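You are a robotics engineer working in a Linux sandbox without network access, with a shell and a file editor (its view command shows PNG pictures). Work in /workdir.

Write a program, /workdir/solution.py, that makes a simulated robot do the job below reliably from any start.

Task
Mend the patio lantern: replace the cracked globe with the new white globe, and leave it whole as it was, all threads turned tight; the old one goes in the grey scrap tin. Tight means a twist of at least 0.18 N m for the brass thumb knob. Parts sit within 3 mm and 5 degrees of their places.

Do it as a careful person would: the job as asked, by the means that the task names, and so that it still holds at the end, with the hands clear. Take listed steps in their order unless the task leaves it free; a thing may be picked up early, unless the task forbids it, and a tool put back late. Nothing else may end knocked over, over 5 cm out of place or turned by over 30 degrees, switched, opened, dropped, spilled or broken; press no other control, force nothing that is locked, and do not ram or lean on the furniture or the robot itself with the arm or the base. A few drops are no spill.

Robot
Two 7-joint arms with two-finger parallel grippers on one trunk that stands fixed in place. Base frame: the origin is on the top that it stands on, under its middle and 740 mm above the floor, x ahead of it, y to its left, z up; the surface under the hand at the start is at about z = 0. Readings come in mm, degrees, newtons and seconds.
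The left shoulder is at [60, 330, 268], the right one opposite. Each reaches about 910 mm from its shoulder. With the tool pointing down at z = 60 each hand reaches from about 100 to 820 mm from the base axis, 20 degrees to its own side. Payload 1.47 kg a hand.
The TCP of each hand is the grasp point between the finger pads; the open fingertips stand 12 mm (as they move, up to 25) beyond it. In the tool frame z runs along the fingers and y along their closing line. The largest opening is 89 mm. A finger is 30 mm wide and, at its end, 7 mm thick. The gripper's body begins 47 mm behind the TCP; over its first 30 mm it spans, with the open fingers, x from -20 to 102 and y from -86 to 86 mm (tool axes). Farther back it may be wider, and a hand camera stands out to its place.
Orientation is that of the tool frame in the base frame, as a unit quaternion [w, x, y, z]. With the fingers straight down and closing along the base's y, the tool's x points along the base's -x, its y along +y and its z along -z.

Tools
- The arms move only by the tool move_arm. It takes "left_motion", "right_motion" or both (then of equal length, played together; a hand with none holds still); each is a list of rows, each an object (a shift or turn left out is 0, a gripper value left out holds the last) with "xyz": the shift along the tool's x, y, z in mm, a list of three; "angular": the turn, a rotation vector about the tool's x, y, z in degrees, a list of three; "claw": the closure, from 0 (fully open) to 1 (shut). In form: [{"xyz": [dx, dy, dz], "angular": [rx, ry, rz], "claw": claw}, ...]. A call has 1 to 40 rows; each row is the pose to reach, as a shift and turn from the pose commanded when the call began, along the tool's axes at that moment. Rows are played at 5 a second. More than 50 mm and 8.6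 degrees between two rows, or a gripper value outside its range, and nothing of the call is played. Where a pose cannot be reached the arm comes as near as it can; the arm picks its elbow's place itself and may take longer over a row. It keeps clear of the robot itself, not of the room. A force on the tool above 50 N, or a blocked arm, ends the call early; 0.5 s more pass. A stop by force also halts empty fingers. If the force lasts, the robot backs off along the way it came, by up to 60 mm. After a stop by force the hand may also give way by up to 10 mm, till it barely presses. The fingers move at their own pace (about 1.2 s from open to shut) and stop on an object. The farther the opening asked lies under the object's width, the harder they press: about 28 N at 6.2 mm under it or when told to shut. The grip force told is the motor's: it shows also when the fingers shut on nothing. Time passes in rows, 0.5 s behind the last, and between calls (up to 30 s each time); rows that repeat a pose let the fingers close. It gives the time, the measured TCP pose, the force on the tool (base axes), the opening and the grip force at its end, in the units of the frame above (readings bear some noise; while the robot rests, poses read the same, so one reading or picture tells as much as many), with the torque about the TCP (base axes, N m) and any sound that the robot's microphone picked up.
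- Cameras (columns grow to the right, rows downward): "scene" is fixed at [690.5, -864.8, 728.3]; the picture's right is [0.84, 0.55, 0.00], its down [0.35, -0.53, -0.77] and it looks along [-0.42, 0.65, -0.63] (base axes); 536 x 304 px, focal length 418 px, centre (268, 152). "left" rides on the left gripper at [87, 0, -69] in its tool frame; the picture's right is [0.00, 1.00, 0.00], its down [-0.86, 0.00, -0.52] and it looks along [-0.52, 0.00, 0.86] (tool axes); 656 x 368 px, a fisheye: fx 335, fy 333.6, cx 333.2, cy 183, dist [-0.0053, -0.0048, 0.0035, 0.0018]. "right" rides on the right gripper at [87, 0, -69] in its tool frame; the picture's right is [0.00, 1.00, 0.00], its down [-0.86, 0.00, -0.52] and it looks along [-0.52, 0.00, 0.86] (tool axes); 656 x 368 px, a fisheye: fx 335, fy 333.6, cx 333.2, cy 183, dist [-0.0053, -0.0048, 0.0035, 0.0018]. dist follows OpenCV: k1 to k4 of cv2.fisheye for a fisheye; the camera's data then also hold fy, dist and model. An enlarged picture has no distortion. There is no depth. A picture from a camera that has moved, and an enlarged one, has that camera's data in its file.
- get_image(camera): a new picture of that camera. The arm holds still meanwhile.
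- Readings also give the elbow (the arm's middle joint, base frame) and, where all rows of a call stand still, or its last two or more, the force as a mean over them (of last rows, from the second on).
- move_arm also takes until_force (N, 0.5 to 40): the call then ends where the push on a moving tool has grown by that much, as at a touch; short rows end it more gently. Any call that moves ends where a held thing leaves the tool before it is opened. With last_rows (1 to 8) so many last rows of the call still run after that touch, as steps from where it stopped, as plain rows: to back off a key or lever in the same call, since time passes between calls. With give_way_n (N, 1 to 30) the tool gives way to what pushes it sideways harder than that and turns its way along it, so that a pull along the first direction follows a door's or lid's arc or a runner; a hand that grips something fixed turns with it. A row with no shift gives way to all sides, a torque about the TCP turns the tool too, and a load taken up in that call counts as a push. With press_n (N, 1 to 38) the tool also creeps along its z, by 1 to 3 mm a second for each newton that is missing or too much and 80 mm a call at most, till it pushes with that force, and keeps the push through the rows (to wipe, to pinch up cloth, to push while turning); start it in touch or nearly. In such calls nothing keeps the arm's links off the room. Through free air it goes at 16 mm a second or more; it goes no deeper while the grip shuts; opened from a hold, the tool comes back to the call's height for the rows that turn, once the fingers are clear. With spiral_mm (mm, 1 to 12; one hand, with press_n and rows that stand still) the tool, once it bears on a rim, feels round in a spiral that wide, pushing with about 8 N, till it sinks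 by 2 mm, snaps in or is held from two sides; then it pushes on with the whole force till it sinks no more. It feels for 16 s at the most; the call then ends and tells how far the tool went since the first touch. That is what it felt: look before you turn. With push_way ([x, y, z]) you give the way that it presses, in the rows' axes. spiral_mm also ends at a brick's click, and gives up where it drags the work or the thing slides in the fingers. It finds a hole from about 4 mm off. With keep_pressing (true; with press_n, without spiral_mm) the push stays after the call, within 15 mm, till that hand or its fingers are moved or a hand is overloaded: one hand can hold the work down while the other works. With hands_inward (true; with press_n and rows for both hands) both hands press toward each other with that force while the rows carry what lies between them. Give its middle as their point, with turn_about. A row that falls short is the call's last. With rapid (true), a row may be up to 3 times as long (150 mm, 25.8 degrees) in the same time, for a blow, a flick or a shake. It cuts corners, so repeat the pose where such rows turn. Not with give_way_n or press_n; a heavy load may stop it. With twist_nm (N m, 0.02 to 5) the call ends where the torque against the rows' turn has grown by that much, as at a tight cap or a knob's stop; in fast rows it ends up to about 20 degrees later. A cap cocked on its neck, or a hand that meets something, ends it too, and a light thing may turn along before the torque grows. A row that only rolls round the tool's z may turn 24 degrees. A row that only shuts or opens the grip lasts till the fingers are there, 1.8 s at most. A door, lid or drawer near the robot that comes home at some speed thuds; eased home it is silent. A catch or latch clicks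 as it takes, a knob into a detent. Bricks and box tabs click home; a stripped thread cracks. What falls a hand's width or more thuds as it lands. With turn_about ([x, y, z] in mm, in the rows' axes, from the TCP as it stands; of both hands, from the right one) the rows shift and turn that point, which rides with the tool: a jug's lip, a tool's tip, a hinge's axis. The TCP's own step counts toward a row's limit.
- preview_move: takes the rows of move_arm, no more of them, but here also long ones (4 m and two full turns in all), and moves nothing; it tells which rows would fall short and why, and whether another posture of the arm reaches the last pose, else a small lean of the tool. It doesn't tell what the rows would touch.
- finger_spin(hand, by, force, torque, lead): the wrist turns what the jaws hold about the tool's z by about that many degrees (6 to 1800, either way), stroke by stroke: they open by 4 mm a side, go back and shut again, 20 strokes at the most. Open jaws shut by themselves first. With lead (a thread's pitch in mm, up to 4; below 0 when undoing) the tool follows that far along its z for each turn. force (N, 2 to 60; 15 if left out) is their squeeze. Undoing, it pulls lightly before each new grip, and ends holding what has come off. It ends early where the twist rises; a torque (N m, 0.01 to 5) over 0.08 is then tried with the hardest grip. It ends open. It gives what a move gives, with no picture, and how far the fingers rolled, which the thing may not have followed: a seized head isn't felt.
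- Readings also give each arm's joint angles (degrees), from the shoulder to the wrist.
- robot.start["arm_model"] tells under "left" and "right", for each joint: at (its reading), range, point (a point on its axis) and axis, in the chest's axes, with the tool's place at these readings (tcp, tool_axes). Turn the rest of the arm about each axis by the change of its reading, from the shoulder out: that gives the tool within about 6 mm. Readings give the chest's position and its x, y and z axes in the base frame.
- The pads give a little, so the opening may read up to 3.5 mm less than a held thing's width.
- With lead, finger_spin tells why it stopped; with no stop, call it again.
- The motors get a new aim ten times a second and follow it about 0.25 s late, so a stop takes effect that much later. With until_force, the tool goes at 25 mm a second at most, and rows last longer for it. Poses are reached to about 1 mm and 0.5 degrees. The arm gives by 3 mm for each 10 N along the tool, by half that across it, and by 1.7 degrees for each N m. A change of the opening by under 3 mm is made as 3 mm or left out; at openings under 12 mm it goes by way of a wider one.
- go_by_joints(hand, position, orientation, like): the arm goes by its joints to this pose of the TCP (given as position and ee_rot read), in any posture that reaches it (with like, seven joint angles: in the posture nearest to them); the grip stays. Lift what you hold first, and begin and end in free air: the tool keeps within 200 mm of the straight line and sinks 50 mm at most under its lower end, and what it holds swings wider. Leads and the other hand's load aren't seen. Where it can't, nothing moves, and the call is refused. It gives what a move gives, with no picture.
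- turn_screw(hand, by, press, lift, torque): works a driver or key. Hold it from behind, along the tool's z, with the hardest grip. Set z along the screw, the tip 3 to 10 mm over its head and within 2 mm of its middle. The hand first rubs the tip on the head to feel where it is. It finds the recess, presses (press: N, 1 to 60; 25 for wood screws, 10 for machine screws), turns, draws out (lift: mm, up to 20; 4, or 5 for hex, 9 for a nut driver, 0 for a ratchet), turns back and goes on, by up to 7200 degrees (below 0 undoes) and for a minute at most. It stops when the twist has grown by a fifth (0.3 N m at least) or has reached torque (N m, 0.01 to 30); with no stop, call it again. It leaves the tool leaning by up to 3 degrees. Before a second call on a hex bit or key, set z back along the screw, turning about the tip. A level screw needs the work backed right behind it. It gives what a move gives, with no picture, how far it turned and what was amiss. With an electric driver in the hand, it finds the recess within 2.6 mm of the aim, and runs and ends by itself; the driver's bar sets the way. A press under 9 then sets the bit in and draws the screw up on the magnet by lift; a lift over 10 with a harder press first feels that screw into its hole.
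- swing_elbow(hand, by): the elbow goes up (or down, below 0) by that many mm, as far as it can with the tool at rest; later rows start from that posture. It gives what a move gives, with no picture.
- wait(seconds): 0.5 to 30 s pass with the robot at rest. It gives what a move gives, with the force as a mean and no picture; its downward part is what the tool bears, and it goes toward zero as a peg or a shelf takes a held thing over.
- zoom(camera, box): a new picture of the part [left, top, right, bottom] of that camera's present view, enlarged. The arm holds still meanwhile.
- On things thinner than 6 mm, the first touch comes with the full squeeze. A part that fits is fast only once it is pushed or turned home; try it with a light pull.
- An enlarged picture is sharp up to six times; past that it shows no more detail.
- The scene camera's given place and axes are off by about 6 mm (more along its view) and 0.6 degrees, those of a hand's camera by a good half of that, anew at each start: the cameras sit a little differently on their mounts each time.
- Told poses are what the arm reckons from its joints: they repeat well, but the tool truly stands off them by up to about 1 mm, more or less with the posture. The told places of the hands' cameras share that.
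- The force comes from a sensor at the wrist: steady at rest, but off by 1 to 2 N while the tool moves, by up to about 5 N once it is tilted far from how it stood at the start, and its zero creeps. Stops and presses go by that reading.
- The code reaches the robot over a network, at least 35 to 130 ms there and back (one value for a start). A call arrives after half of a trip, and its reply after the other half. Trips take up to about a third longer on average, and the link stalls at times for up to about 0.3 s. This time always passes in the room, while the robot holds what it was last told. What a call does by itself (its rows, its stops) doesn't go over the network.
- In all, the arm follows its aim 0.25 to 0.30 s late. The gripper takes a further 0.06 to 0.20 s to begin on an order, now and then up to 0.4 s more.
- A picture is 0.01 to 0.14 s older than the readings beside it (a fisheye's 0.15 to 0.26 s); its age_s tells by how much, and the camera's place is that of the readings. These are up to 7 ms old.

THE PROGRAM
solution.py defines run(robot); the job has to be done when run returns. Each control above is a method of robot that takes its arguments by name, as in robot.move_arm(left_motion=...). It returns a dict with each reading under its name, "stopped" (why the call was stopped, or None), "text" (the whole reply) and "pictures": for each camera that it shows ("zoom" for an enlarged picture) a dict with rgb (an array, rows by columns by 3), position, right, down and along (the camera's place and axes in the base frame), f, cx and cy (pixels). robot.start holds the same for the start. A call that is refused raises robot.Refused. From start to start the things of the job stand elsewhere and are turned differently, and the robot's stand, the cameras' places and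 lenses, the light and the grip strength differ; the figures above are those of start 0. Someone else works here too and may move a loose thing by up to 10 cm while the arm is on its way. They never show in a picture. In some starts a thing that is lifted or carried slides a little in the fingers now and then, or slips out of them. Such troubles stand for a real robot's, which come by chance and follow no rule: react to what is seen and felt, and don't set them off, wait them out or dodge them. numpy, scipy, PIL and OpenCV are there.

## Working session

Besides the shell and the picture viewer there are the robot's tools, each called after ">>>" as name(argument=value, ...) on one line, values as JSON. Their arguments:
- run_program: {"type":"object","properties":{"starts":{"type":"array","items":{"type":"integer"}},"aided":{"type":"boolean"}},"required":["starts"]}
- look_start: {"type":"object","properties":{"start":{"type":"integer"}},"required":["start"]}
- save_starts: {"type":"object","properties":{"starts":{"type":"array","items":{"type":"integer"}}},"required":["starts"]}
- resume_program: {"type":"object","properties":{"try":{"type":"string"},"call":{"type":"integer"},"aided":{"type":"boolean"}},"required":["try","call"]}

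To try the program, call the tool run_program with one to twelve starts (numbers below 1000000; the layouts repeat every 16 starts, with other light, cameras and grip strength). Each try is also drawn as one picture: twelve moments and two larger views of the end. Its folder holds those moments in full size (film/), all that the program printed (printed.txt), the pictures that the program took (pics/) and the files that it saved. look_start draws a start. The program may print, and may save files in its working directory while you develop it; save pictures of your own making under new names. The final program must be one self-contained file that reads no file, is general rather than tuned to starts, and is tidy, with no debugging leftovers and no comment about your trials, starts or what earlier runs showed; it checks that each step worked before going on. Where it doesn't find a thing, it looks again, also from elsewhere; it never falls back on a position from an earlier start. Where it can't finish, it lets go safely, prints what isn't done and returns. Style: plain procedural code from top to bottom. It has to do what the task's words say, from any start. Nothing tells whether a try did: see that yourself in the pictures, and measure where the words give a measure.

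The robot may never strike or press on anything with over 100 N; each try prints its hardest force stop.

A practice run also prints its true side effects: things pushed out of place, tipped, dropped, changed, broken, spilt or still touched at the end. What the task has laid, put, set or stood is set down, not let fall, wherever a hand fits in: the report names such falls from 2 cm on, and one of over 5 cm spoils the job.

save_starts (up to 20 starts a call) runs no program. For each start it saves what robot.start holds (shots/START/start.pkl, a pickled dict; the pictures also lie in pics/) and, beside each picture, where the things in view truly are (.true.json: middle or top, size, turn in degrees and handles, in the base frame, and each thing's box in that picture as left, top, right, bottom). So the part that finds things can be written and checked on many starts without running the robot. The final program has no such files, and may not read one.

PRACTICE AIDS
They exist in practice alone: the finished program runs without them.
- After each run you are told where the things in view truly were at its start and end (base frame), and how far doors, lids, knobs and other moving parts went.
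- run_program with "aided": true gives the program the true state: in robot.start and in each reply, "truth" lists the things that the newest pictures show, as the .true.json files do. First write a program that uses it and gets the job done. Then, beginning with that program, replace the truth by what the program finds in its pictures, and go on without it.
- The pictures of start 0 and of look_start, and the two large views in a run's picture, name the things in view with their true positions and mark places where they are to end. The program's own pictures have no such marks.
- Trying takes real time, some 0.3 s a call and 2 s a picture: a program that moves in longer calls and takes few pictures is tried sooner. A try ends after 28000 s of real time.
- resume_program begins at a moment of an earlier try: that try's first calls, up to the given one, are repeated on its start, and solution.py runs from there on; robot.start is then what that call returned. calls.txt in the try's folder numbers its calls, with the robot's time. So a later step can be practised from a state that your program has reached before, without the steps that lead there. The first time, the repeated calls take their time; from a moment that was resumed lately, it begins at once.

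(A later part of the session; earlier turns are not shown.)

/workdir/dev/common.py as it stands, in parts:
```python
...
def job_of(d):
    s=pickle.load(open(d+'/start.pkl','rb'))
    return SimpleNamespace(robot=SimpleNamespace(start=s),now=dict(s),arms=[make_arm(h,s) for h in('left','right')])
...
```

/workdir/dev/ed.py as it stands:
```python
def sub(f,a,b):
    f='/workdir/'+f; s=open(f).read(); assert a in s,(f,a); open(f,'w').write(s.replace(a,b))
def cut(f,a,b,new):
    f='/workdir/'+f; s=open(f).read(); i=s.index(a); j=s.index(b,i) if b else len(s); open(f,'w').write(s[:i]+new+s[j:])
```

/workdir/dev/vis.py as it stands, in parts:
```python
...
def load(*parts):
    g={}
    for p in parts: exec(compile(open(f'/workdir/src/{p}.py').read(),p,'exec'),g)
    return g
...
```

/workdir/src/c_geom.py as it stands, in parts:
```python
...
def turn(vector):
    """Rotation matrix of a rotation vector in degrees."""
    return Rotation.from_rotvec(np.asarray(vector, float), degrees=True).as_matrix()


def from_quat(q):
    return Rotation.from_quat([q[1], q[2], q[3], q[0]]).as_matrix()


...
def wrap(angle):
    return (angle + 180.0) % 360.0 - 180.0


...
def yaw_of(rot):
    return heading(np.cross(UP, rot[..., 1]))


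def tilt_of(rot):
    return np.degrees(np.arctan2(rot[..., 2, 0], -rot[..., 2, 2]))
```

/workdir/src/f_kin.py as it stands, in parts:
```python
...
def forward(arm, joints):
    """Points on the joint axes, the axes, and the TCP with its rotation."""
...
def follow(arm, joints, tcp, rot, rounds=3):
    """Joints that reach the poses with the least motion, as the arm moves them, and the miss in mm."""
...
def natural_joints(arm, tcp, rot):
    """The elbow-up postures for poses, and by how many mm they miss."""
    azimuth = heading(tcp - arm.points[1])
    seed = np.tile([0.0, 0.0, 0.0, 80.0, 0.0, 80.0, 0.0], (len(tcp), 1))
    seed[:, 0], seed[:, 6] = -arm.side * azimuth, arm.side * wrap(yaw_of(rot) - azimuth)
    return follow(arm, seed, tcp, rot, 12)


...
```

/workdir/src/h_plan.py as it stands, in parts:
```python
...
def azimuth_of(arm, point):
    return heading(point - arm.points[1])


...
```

```bash
cd /workdir; cat > dev/fl.sh <<'E'
for d in "$@"; do echo "== $d"; sed -n '/lay_aside guard DONE/,$p' $d/log.txt | grep 'RAISED\|!!\|RESULT\|SPOILT\|stopped:\|CRASH\|find_part\|letting\|route\|loose_grip\|lower' | grep -v 'the push on\|row 1.\]$' | sed -E 's/the commanded pose is now the measured one//; s/ F\[.*//; s/ t[0-9]+ / /; s/\.[0-9]([] ])/\1/g; s/np.float64//g' | cut -c1-${W:-130}; done
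E
chmod +x dev/fl.sh; dev/fl.sh runs/022_start14 runs/022_start0 runs/022_start5
```

```text
== runs/022_start14
SPOILT knob 60
#190 find_part True sh0.88 [-0 -0 -1] knob err[-16 50 -40] tilt 180.0/63
#190 loose_grip knob [632 200 30] tilt -35 roll 0.00 then [(55.0), -35]
#190 route to[632 200 66] n11 cost 3.1
#199 lower knob 17.5/16 p[593 19 27]
#213 find_part True sh0.90 [0 0 0] knob err[0 0 0] tilt 86.2/85
#213 loose_grip knob [616 40 31] tilt -31 roll 0.00 then [(55.0)]
#223 lower knob 5.4/5 p[643 27 26]
#237 find_part True sh0.89 [0 0 1] knob err[0 1 -0] tilt 0.0/0
RESULT knob 60 knob err[0 1 -0] tilt 0.0/0
SPOILT guard 85
#261 find_part True sh0.50 [-0 0 0] guard err[1 2 0] tilt 90.0/90
#261 loose_grip guard [377 233 37] tilt 55 roll -0.00 then [(-35.0)]
#271 lower guard 3.9/0 p[348 245 83]
#289 find_part True sh0.87 [-0 0 1] guard err[-0 0 -1] tilt 0.0/0
RESULT guard 85 guard err[-0 0 -1] tilt 0.0/0
SPOILT new globe 70
#314 find_part True sh0.67 [0 -0 -0] new globe err[0 0 -0] tilt 90.1/90
#314 loose_grip new globe [407 -203 39] tilt 5 roll -0.50 then [(5.0), -35]
#319 route to[344 -156 71] n7 cost 3.1
#322 lower new globe 23.3/22 p[344 -157 42]
#336 find_part True sh0.73 [-0 1 -0] new globe err[1 0 0] tilt 90.2/90
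#336 loose_grip new globe [343 -94 30] tilt 55 roll -0.00 then [(-35.0)]
#345 lower new globe 1.6/0 p[344 -117 74]
#359 find_part True sh0.76 [-0 0 1] new globe err[1 1 -0] tilt 0.1/0
RESULT new globe 70 new globe err[1 1 -0] tilt 0.1/0
#359 loose_grip knob [652 29 30] tilt -35 roll 0.00 then [(55.0), -35]
   !! 366 819 ['stopped in row 8 (left hand): the held thing left the tool; ']
#366 travel RAISED Mishap('the knob slipped out', 'knob')
#380 find_part True sh0.97 [0 -0 1] knob err[0 1 -0] tilt 0.0/0
RESULT knob invert knob err[0 1 -0] tilt 0.0/0
== runs/022_start0
#154 hover_over RAISED Mishap('the knob is not where it was', 'knob')
#171 find_part True sh0.84 [-0 -0 1] knob err[-1 0 -1] tilt 0.0/0
RESULT knob 60 knob err[-1 0 -1] tilt 0.0/0
SPOILT guard 85
#194 find_part True sh0.69 [-0 0 -0] guard err[-0 -0 -2] tilt 90.3/90
#194 loose_grip guard [414 -322 40] tilt 20 roll -0.00 then [(20.0), 55]
#203 lower guard 27.0/29 p[291 -88 39]
#217 find_part True sh0.54 [-0 0 0] guard err[0 1 -0] tilt 89.9/90
#217 loose_grip guard [286 -82 37] tilt 55 roll -0.00 then [(-35.0)]
   !! 224 469 ['stopped in row 1 (right hand): the held thing left the tool; ']
#224 travel RAISED Mishap('the guard slipped out', 'guard')
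#245 find_part True sh0.67 [-0 -0 -0] guard err[-0 -0 -1] tilt 90.4/90
#245 loose_grip guard [313 -105 42] tilt 0 roll -0.00 then [(0.0), 55]
#254 lower guard 27.2/28 p[317 -136 42]
#268 find_part True sh0.50 [-0 -1 0] guard err[-3 0 0] tilt 89.9/90
#268 loose_grip guard [323 -149 37] tilt 55 roll -0.00 then [(-35.0)]
#277 lower guard 0.3/0 p[318 -100 79]
#293 find_part True sh0.88 [-0 -0 1] guard err[0 -0 -1] tilt 0.0/0
RESULT guard 85 guard err[0 -0 -1] tilt 0.0/0
SPOILT new globe 70
   !! 310 773 ['right hand out of reach, approached as far as the arm can: row 1 (row 1: joint 6, 7 at its end (1 is at the should
   !! 313 785 ['right hand out of reach, approached as far as the arm can: row 2 (row 2: joint 6, 7 at its end (1 is at the should
#313 travel RAISED Mishap('the arm was stopped on its way')
   !! 316 788 ['right hand out of reach, approached as far as the arm can: row 1 (row 1: joint 6, 7 at its end (1 is at the should
#316 travel RAISED Mishap('the arm was stopped on its way')
   !! 319 790 ['right hand out of reach, approached as far as the arm can: row 1 (row 1: joint 6, 7 at its end (1 is at the should
#319 travel RAISED Mishap('the arm was stopped on its way')
   !! 322 793 ['right hand out of reach, approached as far as the arm can: row 1 (row 1: joint 6, 7 at its end (1 is at the should
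#322 travel RAISED Mishap('the arm was stopped on its way')
   !! 325 796 ['right hand out of reach, approached as far as the arm can: row 1 (row 1: joint 6, 7 at its end (1 is at the should
#325 travel RAISED Mishap('the arm was stopped on its way')
   !! 328 798 ['right hand out of reach, approached as far as the arm can: row 1 (row 1: joint 6, 7 at its end (1 is at the should
#328 travel RAISED Mishap('the arm was stopped on its way')
   !! 331 801 ['right hand out of reach, approached as far as the arm can: row 1 (row 1: joint 6, 7 at its end (1 is at the should
#331 travel RAISED Mishap('the arm was stopped on its way')
   !! 334 804 ['right hand out of reach, approached as far as the arm can: row 1 (row 1: joint 6, 7 at its end (1 is at the should
#334 travel RAISED Mishap('the arm was stopped on its way')
   !! 337 806 ['right hand out of reach, approached as far as the arm can: row 1 (row 1: joint 6, 7 at its end (1 is at the should
#337 travel RAISED Mishap('the arm was stopped on its way')
RESULT FAILED new globe 70 the arm was stopped on its way
#339 loose_grip knob [313 -373 30] tilt -35 roll 0.00 then [(55.0), -35]
#349 lower knob 17.6/17 p[447 -285 26]
#367 find_part True sh0.85 [-0 0 0] knob err[-1 -0 -1] tilt 85.0/85
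#367 loose_grip knob [471 -310 30] tilt -40 roll 0.00 then [(55.0)]
#376 lower knob 5.1/5 p[448 -264 26]
SPOILT knob invert
#397 find_part True sh0.95 [-0 -0 -1] knob err[-0 0 -1] tilt 180.0/180
#397 loose_grip knob [471 -276 30] tilt -35 roll 0.00 then [(55.0), -35]
#407 lower knob 16.1/16 p[447 -285 26]
#426 find_part True sh0.87 [0 -0 0] knob err[-1 0 -0] tilt 84.3/85
#426 loose_grip knob [468 -307 31] tilt -29 roll 0.00 then [(55.0)]
#436 lower knob 3.8/4 p[450 -264 26]
#455 find_part True sh0.87 [0 0 1] knob err[-0 0 -1] tilt 0.0/0
RESULT knob invert knob err[-0 0 -1] tilt 0.0/0
== runs/022_start5
#181 route to[272 -180 60] n18 cost 12.3
SPOILT knob 60
#186 route to[298 -184 260] n14 cost 17.0
   !! 193 287 ['right hand out of reach, approached as far as the arm can: row 16 (row 16: joint 6, 7 at its end (1 is at the shou
#204 find_part True sh0.88 [0 -0 -1] knob err[1 -0 -0] tilt 180.0/180
#204 loose_grip knob [353 -174 30] tilt -35 roll 0.00 then [(55.0), -35]
#204 route to[353 -174 66] n11 cost 8.3
#207 set_right RAISED Mishap('the fingers met something over the knob', 'knob')
   !! 216 335 ['right hand out of reach, approached as far as the arm can: row 9 (row 9: joint 6, 7 at its end (1 is at the should
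   !! 219 342 ['right hand out of reach, approached as far as the arm can: row 1 (row 1: joint 6, 7 at its end (1 is at the should
#219 travel RAISED Mishap('the arm was stopped on its way')
   !! 222 345 ['right hand out of reach, approached as far as the arm can: row 2 (row 2: joint 6, 7 at its end (1 is at the should
#239 find_part True sh0.88 [0 0 -1] knob err[1 0 -1] tilt 180.0/180
#239 loose_grip knob [353 -173 30] tilt -35 roll 0.00 then [(55.0), -35]
#239 route to[353 -173 65] n16 cost 9.9
#242 set_right RAISED Mishap('the fingers met something over the knob', 'knob')
   !! 251 402 ['right hand out of reach, approached as far as the arm can: row 9 (row 9: joint 6, 7 at its end (1 is at the should
#262 find_part True sh0.81 [-0 -0 -1] knob err[1 -0 -1] tilt 180.0/180
#262 loose_grip knob [353 -174 30] tilt -35 roll 0.00 then [(55.0), -35]
#262 route to[353 -174 65] n20 cost 8.3
#265 set_right RAISED Mishap('the fingers met something over the knob', 'knob')
   !! 277 461 ['right hand out of reach, approached as far as the arm can: row 1 (row 1: joint 6, 7 at its end (1 is at the should
#277 travel RAISED Mishap('the arm was stopped on its way')
   !! 280 464 ['right hand out of reach, approached as far as the arm can: row 2 (row 2: joint 6, 7 at its end (1 is at the should
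   !! 295 494 ['right hand out of reach, approached as far as the arm can: row 14 (row 14: joint 6, 7 at its end (1 is at the shou
#297 find_part True sh0.93 [0 -0 -1] knob err[0 0 -1] tilt 180.0/180
#297 loose_grip knob [329 -173 27] tilt 60 roll 0.00 then [(-30.0), 55]
#297 route to[329 -173 63] n22 cost 7.1
   !! 298 505 ['right hand out of reach, approached as far as the arm can: row 19 (row 19: joint 1, 6 at its end (1 is at the shou
#298 travel RAISED Mishap('the arm was stopped on its way')
#300 route to[343 -175 260] n12 cost 4.4
   !! 310 528 ['right hand out of reach, approached as far as the arm can: row 1 (row 1: joint 6, 7 at its end (1 is at the should
#310 travel RAISED Mishap('the arm was stopped on its way')
   !! 313 531 ['right hand out of reach, approached as far as the arm can: row 1 (row 1: joint 6, 7 at its end (1 is at the should
   !! 328 561 ['right hand out of reach, approached as far as the arm can: row 14 (row 14: joint 6, 7 at its end (1 is at the shou
#330 find_part True sh0.78 [-0 0 -1] knob err[1 0 -0] tilt 180.0/180
#330 loose_grip knob [330 -173 27] tilt 60 roll -0.00 then [(-30.0), 55]
#330 route to[330 -173 63] n22 cost 6.5
   !! 331 572 ['right hand out of reach, approached as far as the arm can: row 19 (row 19: joint 1, 6 at its end (1 is at the shou
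#331 travel RAISED Mishap('the arm was stopped on its way')
#351 find_part True sh0.92 [0 -0 -1] knob err[0 0 -1] tilt 180.0/180
#351 loose_grip knob [352 -173 30] tilt -35 roll 0.00 then [(55.0), -35]
#351 route to[352 -173 65] n20 cost 9.6
#354 set_right RAISED Mishap('the fingers met something over the knob', 'knob')
RESULT FAILED knob 60 the fingers met something over the knob
   !! 368 643 ['right hand out of reach, approached as far as the arm can: row 9 (row 9: joint 7 at its end (1 is at the shoulder)
#368 travel RAISED Mishap('the arm was stopped on its way')
RESULT guard 85 guard err[-35 -231 -39] tilt 0.0/49
#369 route to[375 -170 110] n13 cost 3.4
#372 route to[388 -165 110] n2 cost 9.1
SPOILT new globe 70
   !! 386 668 ['right hand out of reach, approached as far as the arm can: row 1 (row 1: joint 7 at its end (1 is at the shoulder)
#386 travel RAISED Mishap('the arm was stopped on its way')
   !! 389 671 ['right hand out of reach, approached as far as the arm can: row 1 (row 1: joint 7 at its end (1 is at the shoulder)
#389 travel RAISED Mishap('the arm was stopped on its way')
   !! 392 674 ['right hand out of reach, approached as far as the arm can: row 2 (row 2: joint 7 at its end (1 is at the shoulder)
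#392 travel RAISED Mishap('the arm was stopped on its way')
   !! 395 676 ['right hand out of reach, approached as far as the arm can: row 1 (row 1: joint 7 at its end (1 is at the shoulder)
#395 travel RAISED Mishap('the arm was stopped on its way')
   !! 398 679 ['right hand out of reach, approached as far as the arm can: row 1 (row 1: joint 7 at its end (1 is at the shoulder)
#398 travel RAISED Mishap('the arm was stopped on its way')
   !! 401 682 ['right hand out of reach, approached as far as the arm can: row 1 (row 1: joint 7 at its end (1 is at the shoulder)
#401 travel RAISED Mishap('the arm was stopped on its way')
   !! 404 684 ['right hand out of reach, approached as far as the arm can: row 1 (row 1: joint 7 at its end (1 is at the shoulder)
#404 travel RAISED Mishap('the arm was stopped on its way')
   !! 407 687 ['right hand out of reach, approached as far as the arm can: row 1 (row 1: joint 7 at its end (1 is at the shoulder)
#407 travel RAISED Mishap('the arm was stopped on its way')
   !! 410 689 ['right hand out of reach, approached as far as the arm can: row 1 (row 1: joint 7 at its end (1 is at the shoulder)
#410 travel RAISED Mishap('the arm was stopped on its way')
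RESULT FAILED new globe 70 the arm was stopped on its way
#412 loose_grip knob [351 -171 30] tilt -35 roll 0.00 then [(55.0), -35]
   !! 420 708 ['right hand out of reach, approached as far as the arm can: row 14 (row 14: joint 1 at its end (1 is at the shoulde
#420 travel RAISED Mishap('the arm was stopped on its way')
RESULT knob invert knob err[38 -74 -65] tilt 180.0/114
#422 route to[178 -116 29] n38 cost 508.3
   !! 423 717 ['the right forearm leant on something, up to 40 N', 'hardest press of base, trunk or arm so far: 35 N', 'stopped in
#423 travel RAISED Mishap('the arm was stopped on its way')
while letting go: the arm was stopped on its way
   !! 424 718 ['hardest press of base, trunk or arm so far: 35 N']
#424 route to[330 -340 680] n28 cost 10.7
   !! 425 725 ['hardest press of base, trunk or arm so far: 35 N']
```

```bash
cd /workdir; cat > dev/el2.py <<'E'
exec(open('/workdir/dev/common.py').read())
d=sys.argv[1]; h=sys.argv[2]; job=job_of(d); arm=[a for a in job.arms if a.hand==h][0]
C=pickle.load(open(d+'/calls.pkl','rb'))
I=lambda v:' '.join('%d'%round(x) for x in v)
for k in range(int(sys.argv[3]),int(sys.argv[4])+1):
    c=C[k-1]; r=c['r']
    if c['call'] in('zoom','get_image'): continue
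    p,R=np.array(r[h+'_position']),from_quat(r[h+'_ee_rot']); j,m=natural_joints(arm,p[None],R[None]); e=forward(arm,j)[0][0,3]; dev=np.linalg.norm(e-r[h+'_elbow'])
    print(k,c['call'][:5],len(c['args'].get(h+'_motion',[])),I(p),'w%.0f t%.0f dev %.0f'%(wrap(yaw_of(R)-azimuth_of(arm,p)),tilt_of(R),dev),'|',I(r[h+'_joint angles']),'|',I(j[0]))
print(arm.limits.tolist())
E
python3 dev/el2.py runs/022_start0 right 296 314; python3 dev/el2.py runs/022_start5 right 176 219
```

```text
296 move_ 5 497 -229 88 w-0 t-0 dev 8 | 23 9 -10 132 3 40 -2 | 13 8 0 132 0 40 0
297 move_ 3 496 -229 76 w0 t-0 dev 9 | 23 10 -10 133 3 38 -2 | 13 10 0 133 0 38 0
298 move_ 1 496 -229 76 w0 t-0 dev 8 | 23 10 -10 133 3 38 -2 | 13 10 0 133 0 38 0
299 move_ 5 496 -229 101 w0 t-0 dev 7 | 23 7 -10 132 2 42 -2 | 13 7 0 132 0 42 0
300 move_ 13 488 -179 70 w-0 t49 dev 23 | 31 22 -13 161 -4 -51 6 | 18 21 1 161 1 -51 -1
301 move_ 1 488 -180 70 w0 t49 dev 21 | 31 22 -13 161 -4 -51 6 | 19 21 1 161 0 -51 -1
302 move_ 1 488 -180 70 w0 t49 dev 21 | 31 22 -13 161 -4 -51 6 | 19 21 1 161 0 -51 -1
303 move_ 7 488 -180 115 w0 t48 dev 9 | 32 9 -14 164 -3 -41 3 | 19 8 1 164 0 -41 0
304 move_ 25 542 -159 261 w120 t0 dev 194 | 28 45 -22 48 -165 -89 53 | 19 7 0 103 0 70 -120
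305 swing 0 542 -159 261 w120 t0 dev 194 | 28 45 -22 48 -165 -89 53 | 19 7 0 103 0 70 -120
307 move_ 27 540 -160 259 w-20 t0 dev 212 | 43 53 -64 54 -134 -94 176 | 19 6 0 105 0 69 20
308 swing 0 540 -160 259 w-20 t0 dev 212 | 43 52 -64 54 -134 -94 176 | 19 6 0 105 0 69 20
310 move_ 21 540 -160 259 w-20 t0 dev 212 | 43 52 -64 54 -134 -94 176 | 19 6 0 105 0 69 20
311 swing 0 540 -160 259 w-20 t0 dev 212 | 43 52 -64 54 -134 -94 176 | 19 6 0 105 0 69 20
313 move_ 21 538 -163 250 w-25 t1 dev 225 | 48 56 -76 60 -125 -95 175 | 19 6 0 107 0 67 25
314 move_ 1 538 -163 250 w-25 t1 dev 225 | 48 56 -76 60 -125 -95 175 | 19 6 0 107 0 67 25
[[-175.0, 175.0], [-116.0, 118.0], [-175.0, 175.0], [-3.0, 181.0], [-175.0, 175.0], [-95.0, 178.0], [-175.0, 175.0]]
177 move_ 4 273 -180 40 w15 t-0 dev 8 | 31 -16 6 171 3 25 -17 | 35 -16 0 171 0 25 -15
178 move_ 3 273 -180 29 w15 t-0 dev 6 | 30 -13 6 171 3 22 -17 | 35 -13 0 171 0 22 -15
179 move_ 3 273 -179 29 w15 t-0 dev 6 | 30 -13 6 171 3 22 -17 | 35 -13 0 171 0 22 -15
180 move_ 1 273 -179 29 w15 t-0 dev 6 | 30 -13 6 171 3 22 -17 | 35 -13 0 171 0 22 -15
181 move_ 5 274 -179 53 w15 t-0 dev 9 | 31 -20 6 170 4 29 -17 | 35 -20 0 171 0 29 -15
182 move_ 19 273 -180 59 w-45 t69 dev 373 | 69 54 24 161 92 -86 33 | 1 -49 105 176 -40 25 151
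183 swing 0 272 -180 60 w-45 t69 dev 328 | 83 50 15 160 96 -76 32 | 2 -48 105 176 -40 25 150
184 move_ 1 272 -180 60 w-45 t69 dev 329 | 83 50 15 160 96 -76 32 | 2 -49 105 176 -40 25 150
185 move_ 1 272 -180 60 w-45 t69 dev 329 | 83 50 15 160 96 -76 32 | 2 -49 105 176 -40 25 150
186 move_ 8 273 -181 115 w-45 t69 dev 345 | 80 35 20 165 101 -75 22 | 27 -48 78 181 -35 36 134
187 move_ 15 300 -185 260 w-60 t-0 dev 163 | 63 -10 -28 121 175 -68 -114 | 31 -40 0 146 0 74 60
188 swing 0 300 -185 260 w-60 t0 dev 163 | 63 -10 -28 121 175 -68 -114 | 31 -40 0 146 0 74 60
190 move_ 7 300 -185 260 w-20 t0 dev 164 | 68 -10 -32 121 174 -68 -153 | 31 -40 0 146 0 74 20
191 swing 0 300 -185 260 w-20 t0 dev 164 | 68 -10 -32 121 174 -68 -153 | 31 -40 0 146 0 74 20
193 move_ 27 298 -184 259 w63 t0 dev 364 | 141 -63 -58 129 131 -95 -175 | 32 -40 0 146 0 74 -63
194 swing 0 298 -184 259 w63 t0 dev 364 | 141 -63 -58 128 131 -95 -175 | 31 -40 0 146 0 74 -63
196 move_ 4 342 -175 195 w60 t-0 dev 350 | 143 -64 -71 127 122 -89 -175 | 29 -27 0 148 0 59 -60
197 swing 0 342 -176 195 w60 t-0 dev 350 | 143 -64 -71 127 122 -89 -175 | 29 -27 0 148 0 59 -60
199 move_ 6 343 -175 195 w20 t-0 dev 307 | 140 -54 -75 126 128 -80 -142 | 29 -27 0 148 0 59 -20
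200 swing 0 343 -175 195 w20 t-0 dev 189 | 133 -22 -89 121 155 -62 -172 | 29 -27 0 148 0 59 -20
202 move_ 17 342 -175 195 w-60 t0 dev 189 | 133 -22 -89 121 155 -62 -92 | 29 -27 0 148 0 59 60
203 swing 0 343 -175 195 w-60 t0 dev 161 | 139 -10 -104 120 169 -59 -108 | 29 -27 0 148 0 59 60
205 move_ 12 354 -174 66 w-18 t-35 dev 250 | 164 -67 -115 96 142 -85 -129 | 26 17 -3 125 9 73 8
206 swing 0 354 -175 66 w-18 t-35 dev 202 | 173 -56 -134 94 157 -79 -142 | 26 17 -3 125 9 73 8
207 move_ 8 354 -175 49 w-18 t-35 dev 219 | 170 -62 -128 94 150 -79 -137 | 26 19 -3 126 9 70 7
208 move_ 1 354 -174 49 w-18 t-35 dev 218 | 170 -62 -128 94 150 -79 -137 | 26 19 -3 126 9 70 8
209 move_ 10 354 -175 115 w-18 t-35 dev 227 | 166 -57 -119 95 152 -86 -134 | 26 11 -3 124 8 80 9
210 move_ 17 346 -176 260 w-90 t-0 dev 182 | 126 -19 -82 112 160 -71 -68 | 28 -30 0 139 0 71 90
211 swing 0 346 -176 260 w-90 t-0 dev 170 | 124 -14 -85 112 166 -70 -74 | 28 -30 0 139 0 70 90
213 move_ 23 345 -176 260 w20 t0 dev 290 | 137 -49 -70 117 136 -86 -148 | 28 -30 0 139 0 71 -21
214 swing 0 346 -177 260 w20 t0 dev 189 | 127 -21 -81 113 158 -72 -175 | 28 -30 0 139 0 71 -21
216 move_ 15 344 -176 259 w57 t1 dev 342 | 143 -61 -65 119 127 -95 -175 | 28 -30 0 140 0 70 -58
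217 swing 0 344 -176 259 w57 t1 dev 342 | 143 -61 -65 119 128 -94 -175 | 28 -30 0 140 0 70 -58
219 move_ 15 342 -175 257 w58 t0 dev 342 | 143 -61 -65 120 127 -94 -176 | 29 -30 0 140 0 70 -58
[[-175.0, 175.0], [-116.0, 118.0], [-175.0, 175.0], [-3.0, 181.0], [-175.0, 175.0], [-95.0, 178.0], [-175.0, 175.0]]
```

```bash
cd /workdir; python3 - <<'E'
import json,glob,pickle
for k in (15,31,999999,0,16,32,1,17,2,18,12,28,13,29):
    f=glob.glob(f'shots/{k}/pics/*scene*.true.json')
    if not f: continue
    t=json.load(open(f[0])); t=t['things'] if isinstance(t,dict) else t
    s=pickle.load(open(f'shots/{k}/start.pkl','rb'))
    print(k,[(x['name'][:9],[round(v) for v in x.get('centre',x.get('top'))[:2]]) for x in t if x['name'] in('lantern base','new white globe','grey scrap tin')],s['chest position'],s['left_position'])
E
python3 dev/el.py runs/021_start15 right 25 | cut -c1-170 | head -30
```

```text
15 [('lantern b', [737, -170]), ('new white', [615, -108]), ('grey scra', [300, 20])] [-0.0, -0.1, 268.1] [375.5, 112.1, 386.2]
31 [('lantern b', [737, -170]), ('new white', [615, -108]), ('grey scra', [300, 20])] [-0.2, -0.0, 268.1] [388.0, 51.7, 334.7]
999999 [('lantern b', [737, -170]), ('new white', [615, -108]), ('grey scra', [300, 20])] [-0.1, 0.2, 268.0] [383.0, 82.8, 332.3]
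0 [('lantern b', [411, -463]), ('new white', [497, -229]), ('grey scra', [226, 14])] [0.0, 0.3, 267.9] [462.5, -10.9, 344.0]
16 [('lantern b', [411, -463]), ('new white', [497, -229]), ('grey scra', [226, 14])] [0.1, -0.0, 268.0] [386.2, -63.1, 291.2]
1 [('lantern b', [686, -191]), ('new white', [798, 72]), ('grey scra', [300, 20])] [0.0, 0.1, 268.2] [388.8, 50.4, 328.7]
17 [('lantern b', [686, -191]), ('new white', [798, 72]), ('grey scra', [300, 20])] [-0.2, -0.1, 267.9] [483.3, 82.5, 351.1]
2 [('lantern b', [473, 282]), ('new white', [546, 124])] [0.0, -0.1, 267.8] [348.0, 383.6, 397.0]
18 [('lantern b', [473, 282]), ('new white', [546, 124])] [-0.1, 0.0, 267.9] [400.3, 459.9, 392.3]
12 [('lantern b', [283, -207]), ('new white', [39, 97])] [-0.0, -0.0, 268.1] [319.1, 29.2, 376.7]
28 [('lantern b', [283, -207]), ('new white', [39, 97])] [-0.2, 0.0, 267.9] [391.6, -7.9, 381.3]
13 [('lantern b', [166, -141]), ('new white', [34, -210]), ('grey scra', [370, 150])] [0.1, 0.0, 268.1] [386.3, -63.7, 335.2]
29 [('lantern b', [166, -141]), ('new white', [34, -210]), ('grey scra', [370, 150])] [0.0, -0.1, 268.0] [390.1, -32.9, 336.6]
1 move_ [ 400. -230.  480.] dev 36 [ 44. -18. -20.  92.  -6. 105. -18.] [ 16. -17.   0.  92.  -0. 105. -24.]
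9 go_by [ 350. -200.  500.] dev 1 [ 24. -21.   0.  92.   0. 109.  14.] [ 24. -21.   0.  92.  -0. 109.  14.]
14 move_ [ 331. -340.  681.] dev 41 [ 16. -34.  -5.  78.  -9. 101.   5.] [ -2. -34.  -1.  78.   1. 101.  -2.]
16 move_ [ 741. -172.  200.] dev 11 [ 12.  65.   8.  21.  -8.  94. 111.] [ 13.  63.   0.  25.  -0.  92. 109.]
61 move_ [ 736. -171.  171.] dev 40 [  -2.   59.   38.   43.  -32.   85. -124.] [  13.   54.   -0.   45.    0.   81. -135.]
67 move_ [ 738. -171.  184.] dev 1 [ 12.  56.   2.  40.  -2.  84. 136.] [ 13.  56.   0.  40.  -0.  84. 135.]
77 move_ [ 738. -172.  171.] dev 42 [  -2.   59.   40.   44.  -33.   85. -124.] [  13.   54.    0.   45.   -0.   80. -135.]
83 move_ [ 737. -169.  186.] dev 4 [ 12.  56.   5.  39.  -4.  85. 137.] [ 13.  56.   0.  39.  -0.  85. 135.]
92 move_ [ 736. -171.  173.] dev 46 [  -3.   59.   42.   45.  -35.   85. -123.] [  13.   53.   -0.   47.    0.   80. -135.]
98 move_ [ 738. -173.  188.] dev 4 [ 11.  56.   5.  39.  -4.  85. 136.] [ 13.  56.   0.  39.  -0.  85. 135.]
106 move_ [ 740. -174.  174.] dev 37 [  -1.   60.   39.   41.  -33.   86. -125.] [  13.   55.    0.   43.   -0.   82. -135.]
112 move_ [ 739. -169.  188.] dev 4 [ 12.  56.   5.  39.  -4.  85. 136.] [ 13.  56.   0.  39.   0.  85. 135.]
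121 move_ [ 739. -173.  175.] dev 39 [  -2.   60.   40.   42.  -34.   86. -124.] [  13.   55.    0.   43.   -0.   82. -135.]
127 move_ [ 740. -173.  189.] dev 5 [ 10.  58.   7.  36.  -6.  86. 137.] [ 13.  58.  -0.  36.   0.  87. 135.]
138 move_ [ 738. -172.  175.] dev 42 [  -2.   60.   42.   42.  -35.   86. -124.] [  13.   54.   -0.   44.    0.   81. -135.]
155 move_ [ 739. -173.  193.] dev 15 [  6.  59.  21.  35. -18.  88.   5.] [13. 57.  0. 36.  0. 87. -0.]
156 move_ [ 535. -204.   77.] dev 42 [-12.  19.  28. 122. -13.  42.  10.] [ 15.  17.   0. 123.  -0.  41.   0.]
180 move_ [ 736. -174.  188.] dev 13 [ 8. 40.  8. 70. -6. 61.  3.] [13. 40.  0. 70. -0. 61.  0.]
291 move_ [666. -64.  89.] dev 45 [  9.  48.  23.  72. -19.  63. -80.] [ 24.  46.  -0.  73.   0.  61. -90.]
301 move_ [637. -44. 260.] dev 9 [33. 32. -5. 69. -6. 75. 67.] [ 29.  32.   1.  69. -10.  76.  69.]
403 move_ [725. -57. 114.] dev 17 [ 20.  74.  13.  20. -13.  87. -58.] [ 22.  70.   0.  26.  -0.  84. -60.]
404 move_ [713. -77. 140.] dev 143 [ 22.  83.  14.  -3. -12.  99. -57.] [ 21.  55.  -0.  49.   2.  76. -58.]
```

```bash
cd /workdir; sed -n '/lay_aside guard DONE/,/RESULT/p' runs/022_start0/log.txt | cut -c1-150 | head; grep -n 'knob' runs/022_start0/log.txt | grep -v 'screw\|grasp\|base err' | head -8 | cut -c1-150;  sed -n '/lay_aside guard DONE/,/SPOILT/p' runs/022_start5/log.txt | cut -c1-150 | head; grep -n 'SPOILT knob' -B6 runs/022_start0/log.txt | head
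```

```text
#152 t239 lay_aside guard DONE
#154 t242 measure False s0.08 [3.5 -5.5] knob err[52.3 36.5 -0.5]
#154 t242 hover_over RAISED Mishap('the knob is not where it was', 'knob')
trying again: the knob is not where it was
#171 t283 find_part True sh0.84 [-0.0 -0.0 1.0] knob err[-1.2 0.0 -1.0] tilt 0.0/0
#171 t283 find_again knob DONE
RESULT knob 60 knob err[-1.2 0.0 -1.0] tilt 0.0/0
43:#117 t179 measure_grip share 0.96 grip[-2.8 -0.4 30.1] knob err[-0.5 -1.5 -1.4] tilt 0.9/0
44:#120 t185 lower knob -1.4/0.0 p[369.6 -345.9 28.8] F[0.1 0.2 0.2] T-0.01 w89 op26.9
45:#123 t187 measure True s0.94 [-0.5 1.0] knob err[-0.7 -0.5 -0.5]
46:#123 t187 lay_aside knob DONE
60:#154 t242 measure False s0.08 [3.5 -5.5] knob err[52.3 36.5 -0.5]
61:#154 t242 hover_over RAISED Mishap('the knob is not where it was', 'knob')
62:trying again: the knob is not where it was
63:#171 t283 find_part True sh0.84 [-0.0 -0.0 1.0] knob err[-1.2 0.0 -1.0] tilt 0.0/0
#174 t256 lay_aside guard DONE
#176 t258 measure True s0.95 [0.5 0.5] knob err[0.4 0.4 -0.5]
#179 t262 settle [-0.5 0.2 0.1]
#180 t263 grasp knob p[272.9 -179.4 28.6] F[-0.4 0.3 -0.1] T0.01 w15 op26.9
#181 t265 route to[272.0 -180.0 60.0] n18 cost 12.3
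SPOILT knob 60
137-#367 t875 find_part True sh0.85 [-0.8 0.6 0.1] knob err[-1.1 -0.4 -1.2] tilt 85.0/85
138-#367 t875 find_again knob DONE
139-#367 t875 loose_grip knob [471.9 -310.8 30.6] tilt -40 roll 0.00 then [np.float64(55.0)]
140-#372 t891 grasp knob p[471.7 -310.9 30.8] F[-0.2 0.0 0.3] T0.00 w-43 op26.9
141-#376 t902 lower knob 5.1/5.7 p[448.3 -264.5 26.0] F[0.7 -0.8 2.9] T0.06 w-47 op26.9
142-#378 t905 set_right knob DONE
143:SPOILT knob invert
```

```bash
cd /workdir; cat > dev/el3.py <<'E'
exec(open('/workdir/dev/common.py').read())
I=lambda v:' '.join('%d'%round(x) for x in v)
for d in sys.argv[2:]:
  job=job_of(d); C=pickle.load(open(d+'/calls.pkl','rb'))
  for k in range(15,len(C)):
    c=C[k]; r=c['r']; r0=C[k-1]['r']
    for arm in job.arms:
        h=arm.hand; rows=c['args'].get(h+'_motion')
        if not rows or len(rows)<4 or r['stopped']: continue
        p0,R0=np.array(r0[h+'_position']),from_quat(r0[h+'_ee_rot']); j=np.array([r0[h+'_joint angles']],float); devs=[]
        if np.linalg.norm(rows[-1]['xyz'])<60: continue
        for row in rows:
            p,R=p0+R0@row['xyz'],R0@turn(row['angular']); j,_=follow(arm,j,p[None],R[None],4)
            devs.append(np.linalg.norm(forward(arm,natural_joints(arm,p[None],R[None])[0])[0][0,3]-forward(arm,j)[0][0,3]))
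        n=natural_joints(arm,p[None],R[None])[0]; dev=np.linalg.norm(forward(arm,n)[0][0,3]-r[h+'_elbow']); err=np.linalg.norm(forward(arm,j)[0][0,3]-r[h+'_elbow'])
        if max(dev,*devs)>float(sys.argv[1]): print(d[-4:],k+1,len(rows),I(p0),'>',I(p),'dev0 %.0f max %.0f end %.0f real %.0f err %.0f'%(devs[0],max(devs),devs[-1],dev,err))
E
python3 dev/el3.py 70 runs/021_start{1,2,4,5,6,9,12,13,14,11} | head -50
```

```text
Traceback (most recent call last):
  File "/workdir/dev/el3.py", line 10, in <module>
    p0,R0=np.array(r0[h+'_position']),from_quat(r0[h+'_ee_rot']); j=np.array([r0[h+'_joint angles']],float); devs=[]
                   ~~^^^^^^^^^^^^^^^
KeyError: 'right_position'
```

```bash
cd /workdir; python3 - <<'E'
exec(open('/workdir/dev/ed.py').read())
sub('dev/el3.py',"r0=C[k-1]['r']","r0=next(x['r'] for x in C[k-1::-1] if 'right_position' in x['r'])")
E
python3 dev/el3.py 70 runs/021_start{1,2,4,5,6,9,12,13,14,11} | head -50
```

```text
art1 134 23 685 -192 183 > 681 -60 71 dev0 84 max 84 end 57 real 56 err 1
art2 16 26 329 339 681 > 472 280 200 dev0 47 max 116 end 53 real 52 err 2
art2 143 12 472 280 193 > 320 276 77 dev0 54 max 106 end 91 real 89 err 2
art2 149 10 322 275 46 > 322 275 115 dev0 52 max 76 end 76 real 74 err 2
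art2 150 15 322 276 115 > 322 276 260 dev0 78 max 148 end 148 real 151 err 3
art4 130 23 552 -121 183 > 512 12 70 dev0 125 max 125 end 96 real 96 err 1
art5 16 29 329 -339 680 > 315 -324 201 dev0 51 max 80 end 80 real 78 err 2
art5 132 11 310 -328 182 > 272 -204 70 dev0 125 max 125 end 21 real 20 err 3
art5 246 11 271 -204 53 > 312 -329 190 dev0 10 max 76 end 76 real 74 err 2
art6 16 26 331 340 679 > 387 205 200 dev0 45 max 107 end 84 real 86 err 2
art6 183 19 379 215 230 > 793 -13 117 dev0 13 max 89 end 82 real 77 err 6
art6 200 10 433 95 102 > 384 205 239 dev0 7 max 71 end 71 real 73 err 3
art9 16 29 330 -340 681 > 566 -302 201 dev0 51 max 72 end 10 real 11 err 0
rt12 16 29 330 -339 680 > 291 -201 201 dev0 51 max 126 end 126 real 127 err 1
rt12 124 25 282 -210 184 > 274 -84 71 dev0 99 max 99 end 1 real 2 err 1
rt12 161 8 177 -108 115 > 284 -215 188 dev0 18 max 88 end 88 real 87 err 2
rt12 178 31 367 346 115 > 48 100 110 dev0 1 max 76 end 76 real 77 err 2
rt12 198 8 283 -216 188 > 176 -108 116 dev0 73 max 161 end 161 real 163 err 2
rt12 205 16 177 -107 108 > 282 -210 245 dev0 80 max 82 end 53 real 51 err 3
rt13 16 18 330 -341 679 > 166 -138 201 dev0 51 max 222 end 222 real 218 err 4
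rt13 134 27 166 -144 183 > 271 -84 70 dev0 159 max 159 end 23 real 22 err 1
rt13 148 10 167 -143 194 > 296 -180 78 dev0 58 max 72 end 53 real 52 err 2
rt13 186 21 373 150 115 > 22 -206 109 dev0 11 max 120 end 120 real 127 err 7
rt13 193 10 25 -204 97 > 158 -140 233 dev0 24 max 113 end 113 real 114 err 1
rt13 196 5 158 -140 234 > 157 -141 130 dev0 110 max 110 end 94 real 93 err 3
rt13 203 4 156 -140 116 > 156 -140 188 dev0 94 max 104 end 104 real 104 err 2
rt13 205 17 157 -141 188 > 200 -14 115 dev0 113 max 169 end 146 real 144 err 2
rt13 249 7 192 -140 208 > 132 -153 200 dev0 52 max 167 end 167 real 168 err 3
rt13 252 5 132 -153 200 > 193 -140 260 dev0 76 max 124 end 124 real 124 err 1
rt13 258 8 192 -140 259 > 278 -144 90 dev0 88 max 123 end 109 real 110 err 2
rt13 265 5 252 -122 185 > 252 -122 260 dev0 50 max 71 end 71 real 72 err 1
rt13 271 13 252 -122 260 > 281 -147 90 dev0 47 max 99 end 87 real 87 err 1
rt13 278 15 251 -122 185 > 251 -121 260 dev0 45 max 93 end 93 real 89 err 4
rt13 283 15 251 -121 260 > 281 -147 91 dev0 50 max 134 end 134 real 135 err 1
rt13 295 8 251 -121 260 > 281 -147 91 dev0 71 max 96 end 78 real 78 err 1
rt13 307 15 251 -121 260 > 280 -146 91 dev0 29 max 98 end 98 real 97 err 1
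rt13 319 8 251 -121 259 > 284 -147 90 dev0 60 max 82 end 61 real 56 err 5
rt13 331 8 251 -122 260 > 283 -147 90 dev0 63 max 85 end 65 real 65 err 1
rt13 338 15 250 -121 185 > 251 -121 260 dev0 35 max 82 end 82 real 80 err 2
rt13 344 15 250 -121 259 > 282 -147 90 dev0 58 max 149 end 149 real 155 err 7
rt14 16 26 330 341 679 > 537 216 200 dev0 47 max 100 end 27 real 25 err 2
rt14 126 27 535 217 183 > 632 131 71 dev0 205 max 205 end 116 real 118 err 2
rt11 129 7 337 158 115 > 337 158 260 dev0 134 max 134 end 97 real 95 err 2
```

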